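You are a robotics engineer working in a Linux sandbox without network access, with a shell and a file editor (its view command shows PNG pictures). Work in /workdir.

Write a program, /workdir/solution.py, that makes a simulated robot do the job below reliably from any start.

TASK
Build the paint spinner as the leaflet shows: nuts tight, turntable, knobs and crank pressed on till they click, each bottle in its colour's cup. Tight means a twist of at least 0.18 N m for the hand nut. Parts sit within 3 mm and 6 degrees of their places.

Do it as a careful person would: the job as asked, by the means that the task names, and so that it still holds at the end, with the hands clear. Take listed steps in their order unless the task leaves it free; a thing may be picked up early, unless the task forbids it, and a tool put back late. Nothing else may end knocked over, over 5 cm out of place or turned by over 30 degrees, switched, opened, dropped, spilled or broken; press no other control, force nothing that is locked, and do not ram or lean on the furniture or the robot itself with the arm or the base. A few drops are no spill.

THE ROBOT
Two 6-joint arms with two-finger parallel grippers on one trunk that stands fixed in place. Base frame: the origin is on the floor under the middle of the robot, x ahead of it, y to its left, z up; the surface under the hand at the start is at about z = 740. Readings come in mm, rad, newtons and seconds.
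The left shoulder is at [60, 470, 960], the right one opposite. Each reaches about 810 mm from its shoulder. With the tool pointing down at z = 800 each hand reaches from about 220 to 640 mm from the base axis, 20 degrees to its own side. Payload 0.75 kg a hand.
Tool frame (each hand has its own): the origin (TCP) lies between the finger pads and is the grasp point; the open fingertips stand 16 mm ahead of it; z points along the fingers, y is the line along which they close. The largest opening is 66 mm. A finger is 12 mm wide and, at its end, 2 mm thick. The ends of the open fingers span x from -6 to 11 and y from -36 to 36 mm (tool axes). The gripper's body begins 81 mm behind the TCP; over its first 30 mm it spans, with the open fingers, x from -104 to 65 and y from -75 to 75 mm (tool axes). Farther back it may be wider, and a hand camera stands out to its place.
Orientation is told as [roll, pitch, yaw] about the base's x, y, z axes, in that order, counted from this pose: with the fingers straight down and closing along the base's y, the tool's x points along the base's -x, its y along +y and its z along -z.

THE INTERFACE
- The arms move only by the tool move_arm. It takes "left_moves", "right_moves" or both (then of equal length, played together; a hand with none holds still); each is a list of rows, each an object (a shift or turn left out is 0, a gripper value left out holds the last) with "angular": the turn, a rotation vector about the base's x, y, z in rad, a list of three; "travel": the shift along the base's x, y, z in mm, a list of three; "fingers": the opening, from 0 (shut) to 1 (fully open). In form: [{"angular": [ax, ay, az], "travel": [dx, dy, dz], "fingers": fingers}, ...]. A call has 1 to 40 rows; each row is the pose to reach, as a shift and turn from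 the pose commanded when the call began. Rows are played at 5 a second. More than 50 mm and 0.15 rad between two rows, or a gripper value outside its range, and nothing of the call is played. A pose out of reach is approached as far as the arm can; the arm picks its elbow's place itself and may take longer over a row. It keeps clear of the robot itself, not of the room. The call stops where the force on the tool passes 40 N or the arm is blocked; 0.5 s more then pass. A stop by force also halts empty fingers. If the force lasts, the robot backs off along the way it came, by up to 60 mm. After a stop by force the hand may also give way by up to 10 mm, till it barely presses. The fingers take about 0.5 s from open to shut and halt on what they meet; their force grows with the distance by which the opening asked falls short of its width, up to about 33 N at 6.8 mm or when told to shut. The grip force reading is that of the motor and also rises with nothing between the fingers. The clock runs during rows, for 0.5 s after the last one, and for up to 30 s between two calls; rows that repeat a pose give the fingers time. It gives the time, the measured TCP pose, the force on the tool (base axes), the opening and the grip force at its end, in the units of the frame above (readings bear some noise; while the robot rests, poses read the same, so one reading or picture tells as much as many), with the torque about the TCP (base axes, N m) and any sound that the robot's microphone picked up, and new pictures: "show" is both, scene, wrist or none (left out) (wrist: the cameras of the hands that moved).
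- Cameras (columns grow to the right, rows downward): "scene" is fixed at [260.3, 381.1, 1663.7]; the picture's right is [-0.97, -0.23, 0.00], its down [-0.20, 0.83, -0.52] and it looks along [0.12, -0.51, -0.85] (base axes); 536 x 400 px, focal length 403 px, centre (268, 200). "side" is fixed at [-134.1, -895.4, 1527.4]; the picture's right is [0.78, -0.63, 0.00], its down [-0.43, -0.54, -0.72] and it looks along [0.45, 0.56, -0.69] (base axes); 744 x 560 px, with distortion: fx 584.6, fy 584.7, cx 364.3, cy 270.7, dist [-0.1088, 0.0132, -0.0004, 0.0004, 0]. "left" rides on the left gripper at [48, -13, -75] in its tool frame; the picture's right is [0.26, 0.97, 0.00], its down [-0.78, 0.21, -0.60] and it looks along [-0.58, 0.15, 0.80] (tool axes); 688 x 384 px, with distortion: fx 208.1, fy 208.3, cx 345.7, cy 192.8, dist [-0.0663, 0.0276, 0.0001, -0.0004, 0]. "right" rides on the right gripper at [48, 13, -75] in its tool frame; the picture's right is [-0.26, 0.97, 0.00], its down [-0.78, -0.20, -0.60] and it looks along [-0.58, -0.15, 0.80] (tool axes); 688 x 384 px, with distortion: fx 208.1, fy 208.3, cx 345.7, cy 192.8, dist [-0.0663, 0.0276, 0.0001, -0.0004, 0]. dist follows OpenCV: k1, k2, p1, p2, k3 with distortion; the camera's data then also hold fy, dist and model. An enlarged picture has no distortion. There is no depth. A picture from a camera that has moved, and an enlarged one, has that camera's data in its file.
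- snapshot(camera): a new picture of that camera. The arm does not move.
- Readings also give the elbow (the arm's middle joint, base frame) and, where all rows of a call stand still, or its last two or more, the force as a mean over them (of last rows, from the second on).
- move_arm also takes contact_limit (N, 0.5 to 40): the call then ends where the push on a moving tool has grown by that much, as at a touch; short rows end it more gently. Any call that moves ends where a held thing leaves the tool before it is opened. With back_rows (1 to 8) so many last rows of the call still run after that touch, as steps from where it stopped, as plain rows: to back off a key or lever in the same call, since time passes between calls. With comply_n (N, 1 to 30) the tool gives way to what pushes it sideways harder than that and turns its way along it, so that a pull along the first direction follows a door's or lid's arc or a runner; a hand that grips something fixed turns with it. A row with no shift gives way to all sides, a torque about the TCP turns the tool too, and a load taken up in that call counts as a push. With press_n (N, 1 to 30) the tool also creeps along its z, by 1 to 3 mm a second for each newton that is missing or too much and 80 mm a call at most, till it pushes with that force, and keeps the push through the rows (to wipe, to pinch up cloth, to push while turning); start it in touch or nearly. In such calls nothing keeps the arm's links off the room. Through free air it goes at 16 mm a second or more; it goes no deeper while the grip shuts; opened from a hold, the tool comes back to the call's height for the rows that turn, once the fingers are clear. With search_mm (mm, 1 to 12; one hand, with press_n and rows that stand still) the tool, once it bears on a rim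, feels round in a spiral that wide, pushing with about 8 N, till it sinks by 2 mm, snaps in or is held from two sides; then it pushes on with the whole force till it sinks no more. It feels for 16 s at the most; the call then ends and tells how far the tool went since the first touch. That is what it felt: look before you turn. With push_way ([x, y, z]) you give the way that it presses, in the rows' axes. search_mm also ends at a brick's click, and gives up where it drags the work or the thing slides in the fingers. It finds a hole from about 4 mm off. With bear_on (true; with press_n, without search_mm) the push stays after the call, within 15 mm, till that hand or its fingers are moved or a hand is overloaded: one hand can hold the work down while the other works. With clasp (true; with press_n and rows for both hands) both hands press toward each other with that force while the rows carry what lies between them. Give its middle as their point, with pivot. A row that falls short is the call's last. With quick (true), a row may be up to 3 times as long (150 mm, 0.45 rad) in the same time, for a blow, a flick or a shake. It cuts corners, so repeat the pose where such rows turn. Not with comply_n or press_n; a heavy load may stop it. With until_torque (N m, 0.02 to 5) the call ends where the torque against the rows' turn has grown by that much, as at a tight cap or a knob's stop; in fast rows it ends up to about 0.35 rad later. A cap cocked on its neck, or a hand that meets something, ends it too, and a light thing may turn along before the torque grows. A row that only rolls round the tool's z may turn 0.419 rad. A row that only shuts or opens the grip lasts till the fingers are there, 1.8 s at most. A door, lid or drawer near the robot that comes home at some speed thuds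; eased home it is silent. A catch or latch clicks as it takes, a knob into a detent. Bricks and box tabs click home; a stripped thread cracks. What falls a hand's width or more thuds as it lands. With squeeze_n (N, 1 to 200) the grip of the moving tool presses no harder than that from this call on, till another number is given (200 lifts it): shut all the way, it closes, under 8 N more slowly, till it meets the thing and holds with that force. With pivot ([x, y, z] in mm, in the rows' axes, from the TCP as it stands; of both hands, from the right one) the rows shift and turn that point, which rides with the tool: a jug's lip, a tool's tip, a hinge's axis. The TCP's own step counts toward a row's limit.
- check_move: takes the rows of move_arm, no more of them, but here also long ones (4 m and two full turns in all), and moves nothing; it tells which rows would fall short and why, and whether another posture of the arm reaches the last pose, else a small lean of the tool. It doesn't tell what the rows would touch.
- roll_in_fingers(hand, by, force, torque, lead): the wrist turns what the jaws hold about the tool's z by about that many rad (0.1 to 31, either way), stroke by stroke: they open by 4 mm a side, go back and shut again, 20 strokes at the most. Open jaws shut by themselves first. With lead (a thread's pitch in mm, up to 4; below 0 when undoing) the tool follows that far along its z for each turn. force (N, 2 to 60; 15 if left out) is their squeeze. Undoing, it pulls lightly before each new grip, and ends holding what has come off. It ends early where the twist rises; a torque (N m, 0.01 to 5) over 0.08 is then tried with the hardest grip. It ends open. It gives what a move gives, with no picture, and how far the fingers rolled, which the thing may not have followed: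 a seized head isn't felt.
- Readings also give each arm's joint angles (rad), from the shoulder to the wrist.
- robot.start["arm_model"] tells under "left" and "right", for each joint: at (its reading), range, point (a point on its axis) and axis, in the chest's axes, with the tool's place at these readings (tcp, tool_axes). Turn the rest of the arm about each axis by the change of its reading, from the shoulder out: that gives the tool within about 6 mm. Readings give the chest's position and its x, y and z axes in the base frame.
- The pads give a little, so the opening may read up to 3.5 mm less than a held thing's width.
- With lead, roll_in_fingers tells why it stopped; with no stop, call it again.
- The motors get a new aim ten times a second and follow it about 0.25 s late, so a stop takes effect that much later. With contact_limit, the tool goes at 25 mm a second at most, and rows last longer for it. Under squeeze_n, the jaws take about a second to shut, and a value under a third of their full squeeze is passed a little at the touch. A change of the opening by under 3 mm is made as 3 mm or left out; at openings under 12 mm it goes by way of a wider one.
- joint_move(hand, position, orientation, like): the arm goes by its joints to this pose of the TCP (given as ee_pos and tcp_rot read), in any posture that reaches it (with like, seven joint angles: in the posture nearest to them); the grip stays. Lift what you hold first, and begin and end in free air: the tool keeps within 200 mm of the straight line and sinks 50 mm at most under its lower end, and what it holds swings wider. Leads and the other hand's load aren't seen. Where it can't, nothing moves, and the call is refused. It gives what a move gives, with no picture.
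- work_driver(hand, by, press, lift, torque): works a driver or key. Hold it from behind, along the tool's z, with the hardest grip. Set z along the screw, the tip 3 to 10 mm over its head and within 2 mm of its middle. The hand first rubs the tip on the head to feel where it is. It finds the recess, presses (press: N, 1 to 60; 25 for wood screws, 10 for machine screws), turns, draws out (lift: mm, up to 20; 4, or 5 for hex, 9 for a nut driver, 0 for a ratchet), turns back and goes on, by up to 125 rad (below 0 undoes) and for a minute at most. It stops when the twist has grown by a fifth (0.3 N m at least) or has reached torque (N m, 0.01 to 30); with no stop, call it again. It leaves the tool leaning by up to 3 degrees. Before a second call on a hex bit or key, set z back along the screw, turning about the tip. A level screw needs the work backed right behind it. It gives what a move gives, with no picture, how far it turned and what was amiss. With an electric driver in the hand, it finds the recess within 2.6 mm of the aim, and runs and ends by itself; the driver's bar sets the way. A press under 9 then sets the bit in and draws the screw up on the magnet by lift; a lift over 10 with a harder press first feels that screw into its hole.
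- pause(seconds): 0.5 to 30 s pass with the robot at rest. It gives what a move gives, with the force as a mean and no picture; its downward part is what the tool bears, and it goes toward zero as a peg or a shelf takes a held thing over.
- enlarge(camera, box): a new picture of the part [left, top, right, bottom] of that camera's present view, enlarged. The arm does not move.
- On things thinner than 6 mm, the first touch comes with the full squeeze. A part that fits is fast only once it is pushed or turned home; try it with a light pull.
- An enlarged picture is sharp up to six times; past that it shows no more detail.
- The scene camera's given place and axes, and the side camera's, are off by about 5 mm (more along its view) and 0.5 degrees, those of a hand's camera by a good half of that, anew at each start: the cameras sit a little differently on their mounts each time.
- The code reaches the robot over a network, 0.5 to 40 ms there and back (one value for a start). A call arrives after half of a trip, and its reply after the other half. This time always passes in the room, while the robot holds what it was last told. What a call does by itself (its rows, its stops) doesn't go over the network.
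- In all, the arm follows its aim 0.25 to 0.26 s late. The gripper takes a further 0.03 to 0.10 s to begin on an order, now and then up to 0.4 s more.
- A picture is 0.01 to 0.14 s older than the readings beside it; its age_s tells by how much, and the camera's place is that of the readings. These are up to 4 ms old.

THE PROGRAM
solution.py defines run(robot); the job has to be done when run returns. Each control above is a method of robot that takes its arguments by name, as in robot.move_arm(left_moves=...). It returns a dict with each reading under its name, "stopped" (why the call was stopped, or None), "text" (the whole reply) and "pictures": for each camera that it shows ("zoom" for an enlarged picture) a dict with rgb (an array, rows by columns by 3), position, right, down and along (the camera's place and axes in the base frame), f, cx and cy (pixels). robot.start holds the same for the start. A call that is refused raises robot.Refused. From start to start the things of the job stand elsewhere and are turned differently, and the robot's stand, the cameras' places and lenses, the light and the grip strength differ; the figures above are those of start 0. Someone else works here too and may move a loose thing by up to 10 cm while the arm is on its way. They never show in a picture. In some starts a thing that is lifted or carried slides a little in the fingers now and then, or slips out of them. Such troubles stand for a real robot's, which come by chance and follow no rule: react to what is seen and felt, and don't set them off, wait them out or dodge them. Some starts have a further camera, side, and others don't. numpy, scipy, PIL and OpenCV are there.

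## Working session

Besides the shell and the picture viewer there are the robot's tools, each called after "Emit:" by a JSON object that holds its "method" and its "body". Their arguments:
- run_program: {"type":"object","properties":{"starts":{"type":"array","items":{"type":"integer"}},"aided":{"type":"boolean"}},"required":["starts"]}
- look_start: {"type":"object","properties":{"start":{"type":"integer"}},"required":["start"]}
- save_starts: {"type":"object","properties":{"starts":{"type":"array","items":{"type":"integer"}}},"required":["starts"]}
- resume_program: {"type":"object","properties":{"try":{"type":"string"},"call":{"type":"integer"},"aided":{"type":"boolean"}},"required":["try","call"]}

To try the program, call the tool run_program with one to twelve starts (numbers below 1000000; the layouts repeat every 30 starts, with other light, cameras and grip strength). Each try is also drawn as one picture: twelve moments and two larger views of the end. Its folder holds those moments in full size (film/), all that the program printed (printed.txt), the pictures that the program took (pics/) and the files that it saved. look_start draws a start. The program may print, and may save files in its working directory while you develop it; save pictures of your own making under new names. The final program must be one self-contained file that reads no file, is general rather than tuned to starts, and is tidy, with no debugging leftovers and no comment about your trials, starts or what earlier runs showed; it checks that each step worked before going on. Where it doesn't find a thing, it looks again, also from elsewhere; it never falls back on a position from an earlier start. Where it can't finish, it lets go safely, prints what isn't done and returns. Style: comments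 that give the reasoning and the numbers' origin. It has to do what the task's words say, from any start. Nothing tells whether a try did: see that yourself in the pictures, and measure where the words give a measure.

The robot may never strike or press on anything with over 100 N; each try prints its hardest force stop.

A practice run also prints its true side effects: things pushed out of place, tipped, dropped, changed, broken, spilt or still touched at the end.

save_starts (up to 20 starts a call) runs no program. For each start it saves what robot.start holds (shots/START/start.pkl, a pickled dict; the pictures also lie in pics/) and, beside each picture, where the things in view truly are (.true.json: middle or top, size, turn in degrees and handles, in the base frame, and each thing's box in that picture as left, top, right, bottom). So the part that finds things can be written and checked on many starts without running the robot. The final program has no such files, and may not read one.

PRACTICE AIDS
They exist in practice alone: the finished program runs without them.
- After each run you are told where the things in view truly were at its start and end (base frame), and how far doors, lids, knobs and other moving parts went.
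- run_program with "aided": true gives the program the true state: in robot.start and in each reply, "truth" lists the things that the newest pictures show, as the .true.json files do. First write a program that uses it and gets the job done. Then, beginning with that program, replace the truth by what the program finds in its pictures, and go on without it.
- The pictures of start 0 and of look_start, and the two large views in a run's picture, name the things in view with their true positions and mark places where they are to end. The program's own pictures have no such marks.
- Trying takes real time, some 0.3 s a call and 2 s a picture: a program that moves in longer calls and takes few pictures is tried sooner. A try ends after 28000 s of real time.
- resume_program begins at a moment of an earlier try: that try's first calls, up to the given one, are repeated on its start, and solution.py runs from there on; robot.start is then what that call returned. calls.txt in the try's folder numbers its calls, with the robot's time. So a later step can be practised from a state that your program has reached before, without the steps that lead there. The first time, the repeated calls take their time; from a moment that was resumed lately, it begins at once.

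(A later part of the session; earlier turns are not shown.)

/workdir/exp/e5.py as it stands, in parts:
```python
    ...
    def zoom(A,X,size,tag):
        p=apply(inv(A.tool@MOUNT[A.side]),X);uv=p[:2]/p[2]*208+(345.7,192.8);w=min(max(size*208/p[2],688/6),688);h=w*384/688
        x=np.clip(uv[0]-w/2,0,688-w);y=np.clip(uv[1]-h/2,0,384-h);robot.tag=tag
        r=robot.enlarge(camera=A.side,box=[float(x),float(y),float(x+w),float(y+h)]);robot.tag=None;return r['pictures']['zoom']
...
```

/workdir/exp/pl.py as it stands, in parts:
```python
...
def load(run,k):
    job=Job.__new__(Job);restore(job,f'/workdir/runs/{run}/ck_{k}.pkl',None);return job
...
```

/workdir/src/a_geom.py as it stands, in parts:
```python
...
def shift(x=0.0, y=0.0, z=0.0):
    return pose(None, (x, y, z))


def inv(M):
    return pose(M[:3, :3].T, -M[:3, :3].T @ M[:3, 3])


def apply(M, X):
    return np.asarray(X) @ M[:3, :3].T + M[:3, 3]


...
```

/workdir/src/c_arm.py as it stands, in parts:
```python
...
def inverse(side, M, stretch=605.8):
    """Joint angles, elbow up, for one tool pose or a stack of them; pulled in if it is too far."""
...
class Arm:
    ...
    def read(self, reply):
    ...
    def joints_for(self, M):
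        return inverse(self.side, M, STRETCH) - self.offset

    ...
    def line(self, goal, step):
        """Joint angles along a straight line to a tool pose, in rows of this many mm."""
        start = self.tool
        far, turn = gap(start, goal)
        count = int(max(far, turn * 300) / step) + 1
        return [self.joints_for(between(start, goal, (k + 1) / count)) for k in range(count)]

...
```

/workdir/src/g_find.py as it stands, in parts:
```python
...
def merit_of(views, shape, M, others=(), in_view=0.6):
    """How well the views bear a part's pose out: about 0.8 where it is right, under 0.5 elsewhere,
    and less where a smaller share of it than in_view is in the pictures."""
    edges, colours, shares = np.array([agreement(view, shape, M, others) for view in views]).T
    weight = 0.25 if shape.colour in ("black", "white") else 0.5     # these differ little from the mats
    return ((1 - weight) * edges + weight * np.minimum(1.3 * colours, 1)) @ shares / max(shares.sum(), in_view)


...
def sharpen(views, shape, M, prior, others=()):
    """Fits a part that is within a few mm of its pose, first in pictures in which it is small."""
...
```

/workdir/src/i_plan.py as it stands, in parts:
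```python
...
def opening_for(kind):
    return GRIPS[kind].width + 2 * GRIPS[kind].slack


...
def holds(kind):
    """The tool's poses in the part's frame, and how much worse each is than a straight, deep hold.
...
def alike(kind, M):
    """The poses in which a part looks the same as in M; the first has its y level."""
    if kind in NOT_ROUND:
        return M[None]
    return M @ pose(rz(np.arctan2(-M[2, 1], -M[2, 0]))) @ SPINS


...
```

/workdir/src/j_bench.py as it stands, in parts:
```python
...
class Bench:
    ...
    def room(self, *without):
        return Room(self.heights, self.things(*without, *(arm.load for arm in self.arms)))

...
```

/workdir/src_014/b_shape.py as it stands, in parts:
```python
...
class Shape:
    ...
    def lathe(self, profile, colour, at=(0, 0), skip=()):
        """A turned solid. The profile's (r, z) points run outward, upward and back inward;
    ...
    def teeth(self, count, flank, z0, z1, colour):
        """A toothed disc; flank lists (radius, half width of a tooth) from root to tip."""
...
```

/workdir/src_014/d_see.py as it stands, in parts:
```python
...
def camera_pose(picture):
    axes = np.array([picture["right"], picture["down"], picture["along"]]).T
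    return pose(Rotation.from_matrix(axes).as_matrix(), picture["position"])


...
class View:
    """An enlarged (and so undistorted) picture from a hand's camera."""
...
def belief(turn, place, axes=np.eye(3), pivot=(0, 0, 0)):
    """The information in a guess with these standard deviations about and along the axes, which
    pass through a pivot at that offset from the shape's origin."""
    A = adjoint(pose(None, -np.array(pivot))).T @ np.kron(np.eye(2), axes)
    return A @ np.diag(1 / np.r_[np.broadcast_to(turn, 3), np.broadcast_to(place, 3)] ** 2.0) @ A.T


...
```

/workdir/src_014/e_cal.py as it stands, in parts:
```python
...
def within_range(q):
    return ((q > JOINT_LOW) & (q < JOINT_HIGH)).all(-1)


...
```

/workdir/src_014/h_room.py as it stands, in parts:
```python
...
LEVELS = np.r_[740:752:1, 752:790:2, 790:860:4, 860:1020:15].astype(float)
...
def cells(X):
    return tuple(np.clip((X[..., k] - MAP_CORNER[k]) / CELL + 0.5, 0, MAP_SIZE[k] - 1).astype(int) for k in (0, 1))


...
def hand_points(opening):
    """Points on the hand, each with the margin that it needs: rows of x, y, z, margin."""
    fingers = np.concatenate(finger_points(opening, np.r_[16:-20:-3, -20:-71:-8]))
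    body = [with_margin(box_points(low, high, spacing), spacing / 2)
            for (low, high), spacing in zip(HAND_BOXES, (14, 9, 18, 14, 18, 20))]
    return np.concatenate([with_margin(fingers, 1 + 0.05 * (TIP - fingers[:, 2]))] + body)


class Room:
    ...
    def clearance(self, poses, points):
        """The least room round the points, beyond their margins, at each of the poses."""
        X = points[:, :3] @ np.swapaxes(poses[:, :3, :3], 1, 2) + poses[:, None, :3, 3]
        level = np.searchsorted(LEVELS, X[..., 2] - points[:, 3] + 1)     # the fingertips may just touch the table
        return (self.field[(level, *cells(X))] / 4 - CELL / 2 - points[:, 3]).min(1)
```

```bash
cd /workdir; cat > exp/pl2.py <<'E'
__name__='x';exec(open('/workdir/exp/pl.py').read())
job=load('015_start7',11);kind='dish';p=[p for p in job.parts if p.kind==kind][0];room=job.room(p);G,own=holds(kind)
T=(alike(kind,p.M)[None]@G[:,None]);P=hand_points(opening_for(kind))
print(room.clearance(T[3],P));print(within_range(job.left.joints_for(T[3]))*1)
for j in (0,6):
    X=apply(T[3,j],P[:,:3]);level=np.searchsorted(LEVELS,X[:,2]-P[:,3]+1);c=room.field[(level,*cells(X))]/4-1-P[:,3];k=c.argmin();print(c[k],P[k],X[k],room.heights[cells(X[k])])
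E
python3 exp/pl2.py; grep -n -E "^# .*(plan dish|see dish|mishap)" runs/015_start7/log.txt | tail -14 | cut -c1-170
```

```text
[ 16.    52.75  52.75  52.75  48.5   18.    -1.   -11.   -11.   -11.   -11.   -11.   -11.   -11.   -11.   -11.   -11.   -11.   -11.    -8.    -6.    -1.75  -8.    -6.  ]
[0 0 0 0 0 0 0 1 1 1 1 1 1 1 0 0 1 1 1 1 1 1 1 0]
16.0 [-35.  78. -71.   7.] [453.8   35.41 760.63] 746.0
-1.0 [  42.   -42.  -160.4   10. ] [542.74 293.05 908.85] 740.0
301:# 294 486s mishap won't go down
499:# 459 727s mishap won't go down
502:# 461 728s mishap sits badly in the hand
1108:# 995 1622s mishap sits badly in the hand
1248:# 1115 1804s see dish inspect 0.88 d [ 0.36  0.66 -1.04] [-0.04 -0.5  -0.31] at [319.47 269.46 743.61] tilt 5.22
1249:# 1115 1804s plan dish 0.74 left 0.03 45.00 [ 49.42 -32.77  18.99] None
1252:# 1118 1810s see dish take 0.91 d [-5.99 -0.27 -0.13] [0.23 0.58 1.32] at [319.7  269.92 744.83] tilt 6.02
1260:# 1126 1820s see dish check_load 0.93 d [ 2.39  0.57 -0.53] [2.18 1.08 2.31] at [322.58 271.04 776.95] tilt 3.86
1261:# 1126 1820s mishap sits badly in the hand
1263:# 1128 1822s see dish check_load 0.96 d [-0.1  -0.05 -0.01] [ 0.17 -0.11  0.  ] at [330.62 265.2  789.98] tilt 4.21
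1264:# 1128 1822s mishap sits badly in the hand
1266:# 1130 1824s see dish check_load 0.98 d [-0.03 -0.09  0.  ] [ 0.08 -0.03  0.01] at [337.53 259.74 801.41] tilt 4.16
1278:# 1142 1843s see dish inspect 0.93 d [-0.11  0.04 -0.  ] [-1.62 -1.35 -1.04] at [425.6  201.57 746.63] tilt 0.16
1499:# 1318 2092s mishap isn't on its seat
```

```bash
cd /workdir; cat > exp/pl2.py <<'E'
__name__='x';exec(open('/workdir/exp/pl.py').read())
ims=[]
for run,k in(('015_start7',11),('015_start23',5)):
    job=load(run,k);h=job.room().heights
    im=cv2.applyColorMap(np.clip((h-730)*0.9,0,255).astype(np.uint8),cv2.COLORMAP_TURBO);im[h>=990]=255
    for y in range(-1000,600,200): cv2.line(im,(int((y+1100)/2),0),(int((y+1100)/2),8),(0,0,255),2 if y==0 else 1)
    ims.append(im[::-1,::-1])
cv2.imwrite('/workdir/v/a.png',np.vstack(ims))
E
python3 exp/pl2.py
```

```text
(no output)
```

View /workdir/v/a.png

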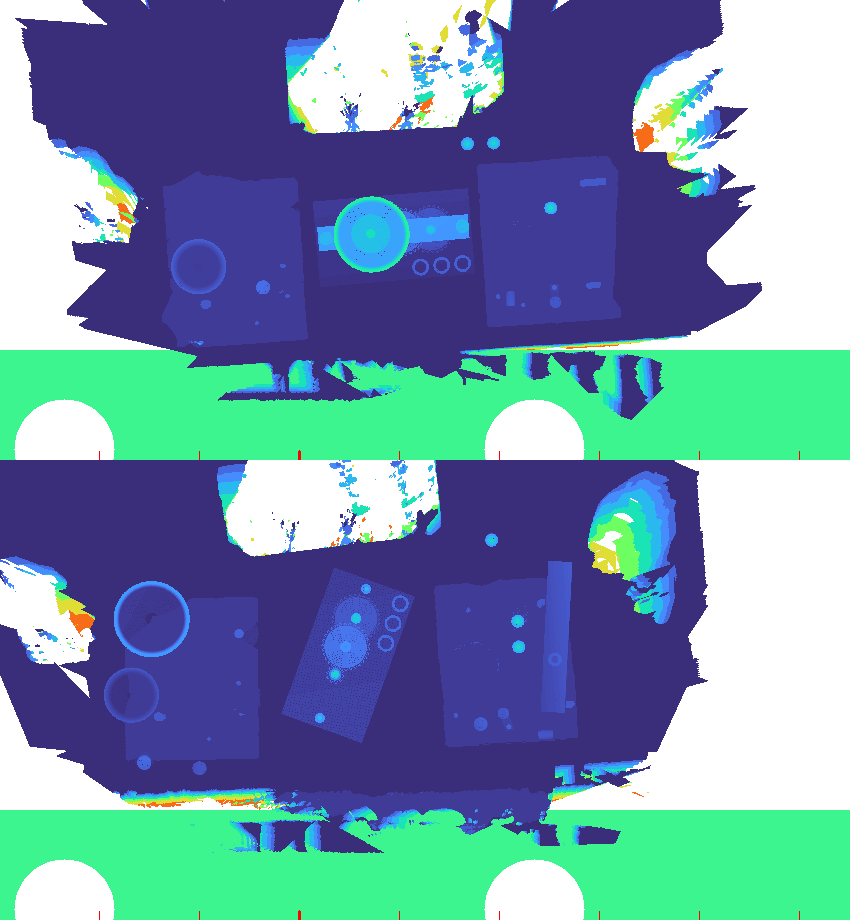

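```bash
cd /workdir; for s in 0 7 11 14; do echo == $s; grep -E "^# .*(plan nut|see nut (take|check)|see base see_host|sunk)" runs/015_start$s/log.txt | awk '/plan nut/{on=1;print "P",$2,$7,$9;next} on&&/sunk/{print "  su",$5;on=0} on&&/see nut/{sub(/.*see nut /,"");sub(/ at .*/,"");print "  ",$0} on&&/see base/{sub(/.*see base /,"");print "  ",$0}' | cut -c1-70 | head -$((s==7||s==14?16:0)); done; ls runs/015_start7/o04[34]*nut* runs/015_start14/o07[789]*nut*
```

```text
== 0
== 7
P 417 right 10.00
   take 0.93 d [ 0.08  0.04 -0.05] [ 2.5   1.74 -0.11]
   check_load 0.74 d [-1.22 -3.07  0.52] [-0.08  1.65 -1.01]
   see_host 0.86 d [ 0.04 -0.14 -0.53] [-0.56  0.94 -0.48]
   check_load 0.76 d [ 0.02  0.02 -0.01] [-0.02 -0.03  0.09]
   check_load 0.71 d [-3.49  0.44 -1.51] [-1.07 -4.53  3.8 ]
  su 19.48
P 475 right 10.00
   take 0.89 d [ 0.05  0.03 -0.13] [ 1.93  0.53 -1.29]
   check_load 0.88 d [0.12 0.01 0.13] [0.93 0.14 0.84]
   see_host 0.86 d [ 0.21 -0.48  0.29] [-1.23 -0.23  0.95]
   check_load 0.83 d [ 0.01 -0.03  0.12] [ 0.13  0.07 -0.27]
   check_load 0.85 d [ 0.03 -0.01  0.13] [-0.01  0.04 -0.01]
  su 8.02
P 746 right 20.00
   take 0.97 d [-0.02  0.01 -0.07] [ 0.23  0.26 -0.62]
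== 11
== 14
P 398 right 40.00
   take 0.85 d [0.17 0.   0.1 ] [ 2.6  -3.36 -1.48]
   check_load 0.78 d [0.37 0.06 3.75] [ 2.7  -1.23  1.06]
   see_host 0.80 d [-0.05 -0.07 -0.17] [-0.15 -2.39  1.56]
   check_load 0.80 d [ 0.2  -0.19 -7.54] [ 0.54  0.93 -1.18]
   check_load 0.79 d [-0.04 -0.09 -7.47] [ 0.08 -0.56  0.16]
  su 14.46
P 773 right 20.00
   take 0.84 d [-0.02  0.01 -0.07] [ 1.34 -0.85 -0.9 ]
   check_load 0.73 d [-5.3  -1.91  0.48] [ 3.24 -3.76  3.74]
   see_host 0.69 d [ 0.32  0.53 -0.1 ] [0.06 0.6  2.66]
   check_load 0.75 d [ 0.01  0.08 -0.01] [ 0.01 -0.07  0.07]
   check_load 0.77 d [ 0.02  0.07 -0.01] [ 0.    0.04 -0.02]
  su 18.38
P 813 right 0.00
   take 0.89 d [ 0.01 -0.03 -0.07] [ 1.06 -0.14 -0.37]
runs/015_start14/o0773_104_nut.jpg
runs/015_start14/o0777_105_nut.jpg
runs/015_start14/o0786_106_nut.jpg
runs/015_start14/o0791_109_nut.jpg
runs/015_start14/o0794_110_nut.jpg
runs/015_start7/o0432_067_nut.jpg
runs/015_start7/o0435_068_nut.jpg
```

```bash
cd /workdir; rm -f v/a.jpg; python3 - <<'E'
import cv2,glob,numpy as np
fs=sorted(glob.glob('runs/015_start7/o04[23]*nut*'))[-3:]+['runs/015_start14/o0786_106_nut.jpg']
ims=[cv2.imread(f) for f in fs];print(fs,ims[0].shape)
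h,w=ims[0].shape[:2]
ims=[i[h//2-150:h//2+150,w//2-150:w//2+150] for i in ims]
cv2.imwrite('v/a.jpg',np.hstack(ims))
E
```

```text
['runs/015_start7/o0427_064_nut.jpg', 'runs/015_start7/o0432_067_nut.jpg', 'runs/015_start7/o0435_068_nut.jpg', 'runs/015_start14/o0786_106_nut.jpg'] (382, 688, 3)
```

View /workdir/v/a.jpg

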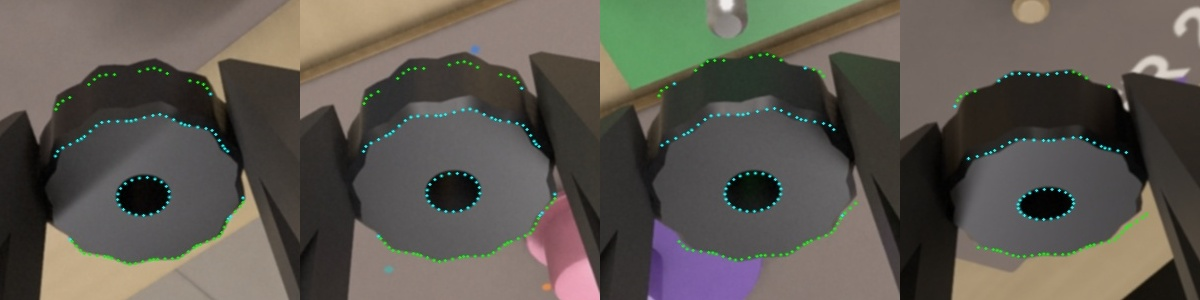

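```bash
cd /workdir; ls runs/015_start7/pics | head -4; cat > exp/vw.py <<'E'
__name__='x';exec(open('/workdir/exp/pl.py').read())
import re,glob,json,gzip
def view_of(run,n,job,L):
    name,k,o=L[n-1];assert name=='enlarge',name
    f=glob.glob(f'/workdir/runs/{run}/pics/{n:03d}_*.json')[0];pic=json.load(open(f));pic['rgb']=cv2.imread(f[:-5]+'.png')[:,:,::-1]
    arm=getattr(job,k['camera']);arm.width=[x for x in L[:n] if x[0]=='move_arm'][-1][2][arm.side+'_grip_width']
    arm.q=inverse(arm.side,camera_pose(pic)@inv(arm.told_mount));return View(pic,arm)
def seen(kind,where,runs):
    for run in runs:
        job=load(run,0);L=pickle.load(open(f'/workdir/runs/{run}/log.pkl','rb'))
        for l in open(f'/workdir/runs/{run}/log.txt'):
            m=re.match(r'# (\d+) \S+ see (.*%s) (%s) (\S+) .* at \[(.*)\] tilt (\S+)'%(kind,where),l)
            if m and float(m[6])<4: yield run,int(m[1]),m[2],m[3],float(m[4]),view_of(run,int(m[1]),job,L),shift(*map(float,m[5].split()))
E
cat > exp/nutfit.py <<'E'
exec(open('/workdir/exp/vw.py').read())
D=list(seen('nut','take|check_load',['015_start0','015_start7','015_start11','015_start14']))[::2]
def mk(z0,dr,zt):
    shape = Shape().teeth(12, [(12+dr, 3.08), (12.8+dr, 0.3)], z0, zt, "black")
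    shape.lathe([(12.5+dr, z0), (12.5+dr, zt-.3)], "black", skip=(0, 1)).lathe([(0, 0), (7, 0), (7, z0)], "black", skip=(1, 2))
    return shape.lathe([(5, 14.9), (3.25, 14.9), (3.25, 12)], "black", skip=(0, 2))
for p in [(6,0,14.8),(5,0,14.8),(4.5,0,14.8),(4,0,14.8),(3.5,0,14.8),(4.3,0,14.3),(4.3,-.2,14.8),(4.3,.2,14.8)]:
    sh=mk(*p);r=[]
    for _,n,_,w,m,v,M in D:
        N=sharpen([v],sh,M,belief((.02,.02,.5),2));N=sharpen([v],sh,N,belief((.02,.02,.5),2));r.append((w=='take',merit_of([v],sh,N,(),.2),N[2,3]-(746 if w=='take' else M[2,3])))
    r=np.array(r);print(p,[np.median(r[r[:,0]==k,1:],0) for k in(1,0)])
E
python3 exp/nutfit.py
```

```text
000_left.json
000_left.png
000_right.json
000_right.pngTraceback (most recent call last):
  File "/workdir/exp/nutfit.py", line 2, in <module>
    D=list(seen('nut','take|check_load',['015_start0','015_start7','015_start11','015_start14']))[::2]
      ~~~~^^^^^^^^^^^^^^^^^^^^^^^^^^^^^^^^^^^^^^^^^^^^^^^^^^^^^^^^^^^^^^^^^^^^^^^^^^^^^^^^^^^^^^^
  File "<string>", line 13, in seen
  File "<string>", line 5, in view_of
IndexError: list index out of range
```

```bash
cd /workdir; ls runs/015_start7/pics | sed -n '9,12p;$p'; ls runs/015_start7/pics | wc -l; python3 - <<'E'
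import pickle
L=pickle.load(open('runs/015_start7/log.pkl','rb'));print(sum(x[0]=='enlarge' for x in L),len(L))
E
```

```text
004_zoom.json
004_zoom.png
006_zoom.json
006_zoom.png
990_zoom.png
526
259 1427
```

```bash
cd /workdir; python3 - <<'E'
import pickle,glob
for s in (0,7,11,14):
    L=pickle.load(open(f'runs/015_start{s}/log.pkl','rb'));a=[i+1 for i,x in enumerate(L) if x[0]=='enlarge'];b=sorted(int(f.split('/')[-1].split('_')[0]) for f in glob.glob(f'runs/015_start{s}/pics/*zoom.png'))
    print(a[:6],b[:6],a[-3:],b[-3:],len(a),len(b))
E
```

```text
[3, 5, 7, 9, 11, 13] [4, 6, 9, 11, 14, 17] [1568, 1571, 1572] [1638, 1641, 1642] 287 287
[3, 5, 7, 9, 11, 13] [4, 6, 9, 11, 14, 17] [1414, 1417, 1425] [1482, 1485, 1493] 259 259
[3, 5, 7, 9, 11, 13] [4, 6, 9, 11, 14, 17] [1232, 1235, 1236] [1296, 1299, 1300] 262 262
[3, 5, 7, 9, 11, 13] [4, 6, 9, 11, 14, 17] [1555, 1558, 1570] [1626, 1629, 1641] 321 321
```

```bash
cd /workdir; python3 - <<'E'
s=open('exp/vw.py').read()
s=s.replace("f=glob.glob(f'/workdir/runs/{run}/pics/{n:03d}_*.json')[0];","f=sorted(glob.glob(f'/workdir/runs/{run}/pics/*zoom.json'),key=lambda f:int(f.split('/')[-1].split('_')[0]))[sum(x[0]=='enlarge' for x in L[:n])-1];")
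open('exp/vw.py','w').write(s)
E
python3 exp/nutfit.py
```

```text
(6, 0, 14.8) [array([ 0.91, -0.9 ]), array([ 0.79, -0.04])]
(5, 0, 14.8) [array([ 0.91, -1.16]), array([ 0.81, -0.04])]
(4.5, 0, 14.8) [array([ 0.89, -2.1 ]), array([ 0.78, -0.53])]
(4, 0, 14.8) [array([ 0.89, -2.78]), array([ 0.79, -1.51])]
(3.5, 0, 14.8) [array([ 0.89, -3.43]), array([ 0.77, -1.81])]
(4.3, 0, 14.3) [array([ 0.91, -0.39]), array([0.81, 0.24])]
(4.3, -0.2, 14.8) [array([ 0.89, -1.78]), array([ 0.8 , -0.18])]
(4.3, 0.2, 14.8) [array([ 0.9 , -3.41]), array([ 0.77, -1.69])]
```

```bash
cd /workdir; rm -f v/a.jpg; cat > exp/t.py <<'E'
exec(open('/workdir/exp/vw.py').read())
D=list(seen('nut','check_load',['015_start14']))
ims=[]
for d in (D[0],D[-1]):
    v=d[5];im=(np.clip(v.rgb/140,0,1)**0.7*255).astype(np.uint8)[:,:,::-1];ims.append(cv2.resize(im[50:340,200:490],None,fx=1.7,fy=1.7))
cv2.imwrite('/workdir/v/a.jpg',np.hstack(ims))
import json
for t in json.load(open(glob.glob('/workdir/shots/0/pics/*scene.true.json')[0])) if 0 else []: pass
E
python3 exp/t.py; grep -h -o '"name": "[^"]*nut[^}]*' -r shots/0 --include=*.true.json | head -2; python3 - <<'E'
import json,glob
for f in glob.glob('/workdir/shots/0/**/*scene*.true.json',recursive=True):
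    d=json.load(open(f));d=d if isinstance(d,list) else d.get('things',d)
    for t in d:
        if any(k in str(t) for k in('nut','red b')): print(str(t)[:220])
E
```

```text
"name": "hand nut", "centre": [400.0, 73.0, 753.0], "size": [26.0, 26.0, 15.0], "yaw": -21.0, "tilt": 0, "foot_top_z": [746.0, 761.0]
"name": "hand nut", "centre": [269.0, -500.0, 753.0], "size": [26.0, 26.0, 15.0], "yaw": -142.0, "tilt": 0, "foot_top_z": [746.0, 761.0], "box": [397, 371, 413, 387]
{'name': 'hand nut', 'centre': [400.0, 73.0, 753.0], 'size': [26.0, 26.0, 15.0], 'yaw': -21.0, 'tilt': 0, 'foot_top_z': [746.0, 761.0], 'box': [236, 276, 247, 287]}
{'name': 'hand nut', 'centre': [269.0, -500.0, 753.0], 'size': [26.0, 26.0, 15.0], 'yaw': -142.0, 'tilt': 0, 'foot_top_z': [746.0, 761.0], 'box': [327, 112, 336, 120]}
```

View /workdir/v/a.jpg

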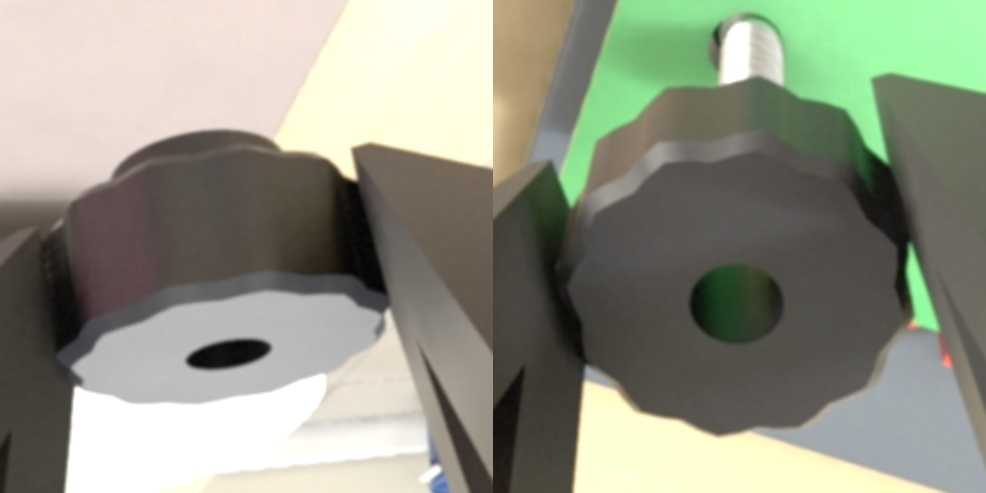

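```bash
cd /workdir; cat > exp/nutfit.py <<'E'
exec(open('/workdir/exp/vw.py').read())
D=list(seen('nut','take|check_load',['015_start0','015_start7','015_start11','015_start14']))
def mk(z0,dr,zt,ch,rb,rh=3.2):
    shape = Shape().teeth(12, [(12+dr, 3.08), (12.8+dr, 0.3)], z0, zt, "black")
    if ch: shape.teeth(12, [(12+dr-ch, 2.88), (12.8+dr-ch, 0.3)], zt, 14.9, "black")
    shape.lathe([(12.3+dr, z0), (12.3+dr, zt-.3)], "black", skip=(0, 1)).lathe([(0, 0), (rb, 0), (rb, z0)], "black", skip=(1, 2))
    return shape.lathe([(5, 15), (rh, 15), (rh, 12)], "black", skip=(0, 2))
for p in [(6,0,14.8,0,7),(4.2,0,14.2,0,8),(4.2,.15,14.1,0,8),(4.2,.1,14,.9,8),(4.2,.1,14,.9,9),(4.7,.1,14,.9,8),(3.8,.1,14,.9,8),(4.2,.1,14,.9,8,3.05)]:
    sh=mk(*p);r=[]
    for _,n,_,w,m,v,M in D:
        N=sharpen([v],sh,M,belief((.02,.02,.5),2));N=sharpen([v],sh,N,belief((.05,.05,.5),5));r.append((w=='take',merit_of([v],sh,N,(),.2),N[2,3]-(746 if w=='take' else M[2,3]),apply(inv(v.tool)@N,(0,0,10))[1]))
    r=np.array(r);print(p,[np.r_[np.mean(r[r[:,0]==k,1:],0),np.std(r[r[:,0]==k,2])] for k in(1,0)])
E
python3 exp/nutfit.py
```

```text
(6, 0, 14.8, 0, 7) [array([ 0.91,  2.12, -0.32, 12.4 ]), array([0.8 , 0.34, 0.18, 1.15])]
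(4.2, 0, 14.2, 0, 8) [array([ 0.9 ,  2.21, -0.4 , 12.48]), array([ 0.84, -0.14, -0.12,  1.09])]
(4.2, 0.15, 14.1, 0, 8) [array([ 0.9 ,  0.88, -0.59, 12.52]), array([ 0.84, -0.85, -0.25,  1.09])]
(4.2, 0.1, 14, 0.9, 8) [array([ 0.85,  2.82, -0.34, 14.11]), array([ 0.81, -0.57, -0.15,  1.35])]
(4.2, 0.1, 14, 0.9, 9) [array([ 0.85,  2.82, -0.34, 14.11]), array([ 0.81, -0.57, -0.15,  1.35])]
(4.7, 0.1, 14, 0.9, 8) [array([ 0.86,  2.67, -0.36, 13.44]), array([ 0.83, -0.41, -0.14,  1.07])]
(3.8, 0.1, 14, 0.9, 8) [array([ 0.85,  2.73, -0.35, 13.92]), array([ 0.79, -0.57, -0.17,  1.32])]
(4.2, 0.1, 14, 0.9, 8, 3.05) [array([ 0.84,  2.72, -0.35, 13.8 ]), array([ 0.77, -0.4 , -0.09,  1.53])]
```

```bash
cd /workdir; rm -f v/a.jpg; grep -h -E "see .* bottle (check_load|on_seat)" runs/015_start11/log.txt | cut -c1-100 | sed -n 1,8p; python3 - <<'E'
import cv2,glob,numpy as np
fs=sorted(glob.glob('runs/015_start11/o*yellow_bottle*'))[-2:]
ims=[cv2.imread(f) for f in fs];print(fs)
cv2.imwrite('v/a.jpg',np.hstack([i[:,100:600] for i in ims]))
E
```

```text
# 1079 1798s see red bottle check_load 0.80 d [ 0.05 -0.25 -0.01] [-1.26  0.    0.92] at [ 511.29 -7
# 1087 1813s see red bottle check_load 0.70 d [-0.07 -0.07 -0.  ] [ 0.2   0.   -0.17] at [ 363.93 -2
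# 1090 1816s see red bottle check_load 0.67 d [-0.3  0.4  0. ] [-0.3  -0.23 -0.31] at [ 364.35 -247.
# 1125 1870s see red bottle on_seat 0.60 d [ 0.08  0.42 -0.01] [ 0.15 -0.16  1.68] at [ 364.25 -249.
# 1140 1894s see yellow bottle check_load 0.66 d [0.46 0.4  0.01] [ 0.78 -0.46 -0.18] at [ 419.18 -6
# 1148 1905s see yellow bottle check_load 0.60 d [-0.04  0.06 -0.  ] [-0.23  0.11  0.29] at [ 332.19
# 1151 1908s see yellow bottle check_load 0.50 d [ 0.23  0.2  -0.  ] [ 0.08  0.05 -0.39] at [ 321.06
# 1159 1918s see yellow bottle on_seat 0.47 d [-0.17 -0.01  0.01] [0.19 0.13 1.56] at [ 321.59 -241.
['runs/015_start11/o1151_172_yellow_bottle.jpg', 'runs/015_start11/o1159_173_yellow_bottle.jpg']
```

View /workdir/v/a.jpg

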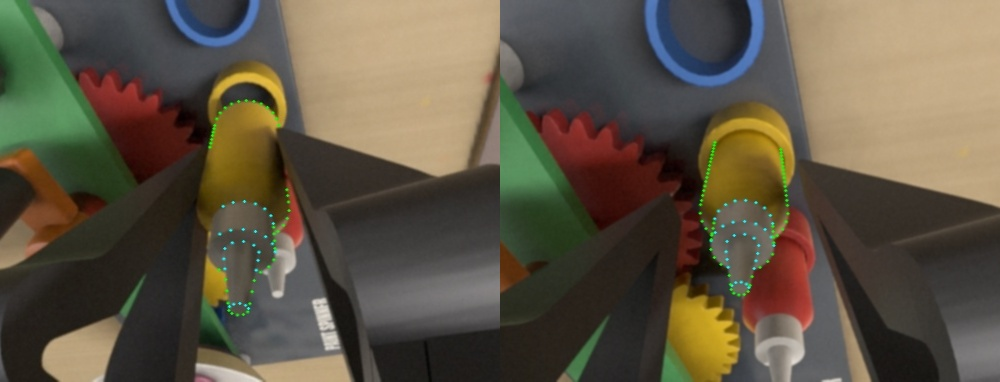

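```bash
cd /workdir; for k in spindle turntable dish knob crank grip; do echo -n "$k: "; grep -h -A1 -E "see $k on_seat" runs/015_*/log.txt | grep "seen on" | sed -E 's/.*seat ([0-9.]+) \[ *[-0-9.]+ +[-0-9.]+ +([-0-9.]+) *\].*/\2/' | tr '\n' ' '; echo; done; sed -n 1,30p src/b_shape.py | grep -v '^$' | cut -c1-130; grep -n "def spot_base" -A22 src/e_cal.py | cut -c1-140
```

```text
spindle: -0.05 2.72 1.19 0.55 1.21 1.99 
turntable: 0.35 -0.01 4.48 0.69 
dish: 1.83 0.36 
knob: 1.59 2.72 0.96 2.3 2.29 
crank: -0.55 -1.05 -0.13 -0.58 
grip: 2.38 2.47 1.56 2.39 
# ---------------------------------------------------------------------------------------------
# Shapes: turned solids, blocks and toothed discs, with their edges as a camera sees them.
# ---------------------------------------------------------------------------------------------
def box_points(low, high, spacing):
    axes = [np.linspace(a, b, int((b - a) / spacing) + 2) for a, b in zip(low, high)]
    X = np.stack(np.meshgrid(*axes), -1).reshape(-1, 3)
    return X[((X == low) | (X == high)).any(1)]
class Shape:
    tooth_count = 0
    def __init__(self):
        self.cones = np.zeros((0, 6))       # x, y, r0, z0, r1, z1: the surfaces that hide things
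        self.boxes = np.zeros((0, 6))       # low corner, high corner
        self.cone_colours, self.box_colours, self.lathes, self.lines = [], [], [], []
    def lathe(self, profile, colour, at=(0, 0), skip=()):
        """A turned solid. The profile's (r, z) points run outward, upward and back inward;
        skip lists the points at which the picture shows no edge."""
        P = np.array(profile, float)
        step = unit(np.diff(P, axis=0))
        closed = np.allclose(P[0], P[-1])
        self.lathes.append((np.array(at, float), P, np.c_[step[:, 1], -step[:, 0]], colour, set(skip), closed))
        self.cones = np.r_[self.cones, np.c_[np.tile(at, (len(P) - 1, 1)), P[:-1], P[1:]]]
        self.cone_colours += [colour] * (len(P) - 1)
        return self
54:def spot_base(view):
55-    """A sighting of the base from its plate's colour alone, or None."""
56-    found = []
57-    mask = cv2.morphologyEx((view.colour("plate") > 0.5).astype(np.uint8), cv2.MORPH_OPEN, np.ones((5, 5)))
58-    for outline in cv2.findContours(mask & (1 - view.hidden), cv2.RETR_EXTERNAL, cv2.CHAIN_APPROX_NONE)[0]:
59-        middle, sides, angle = cv2.minAreaRect(view.at_height(outline[:, 0], PLATE)[:, :2].astype(np.float32))
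60-        if 220 < max(sides) < 420 and 120 < min(sides) < 240:
61-            for half_turn in (0, 180):
62-                yaw = np.radians(angle + half_turn + 90 * (sides[0] < sides[1]))
63-                found.append(sight_base(view, pose(rz(yaw), (*middle, PLATE))))
64-    found = [sighting for sighting in found if sighting]
65-    return max(found, key=lambda s: sum(agreement(view, BASE, view.pose @ s[1])[:2]), default=None)
66-
67-
68-def looking_from(arm, wrist, X, roll):
69-    """Joint angles with the wrist at that place and the camera on X."""
70-    R = swing(-UPWARD, unit(X - wrist)) @ hand_axes(heading(X - SHOULDER[arm.side]) + roll)
71-    for _ in range(4):
72-        R = swing(R @ CLEAR_SIGHT, unit(X - wrist - R @ (arm.mount[:3, 3] + (0, 0, HAND)))) @ R
73-    return arm.joints_for(pose(R, wrist + R[:, 2] * HAND))
74-
75-
76-def within_range(q):
```

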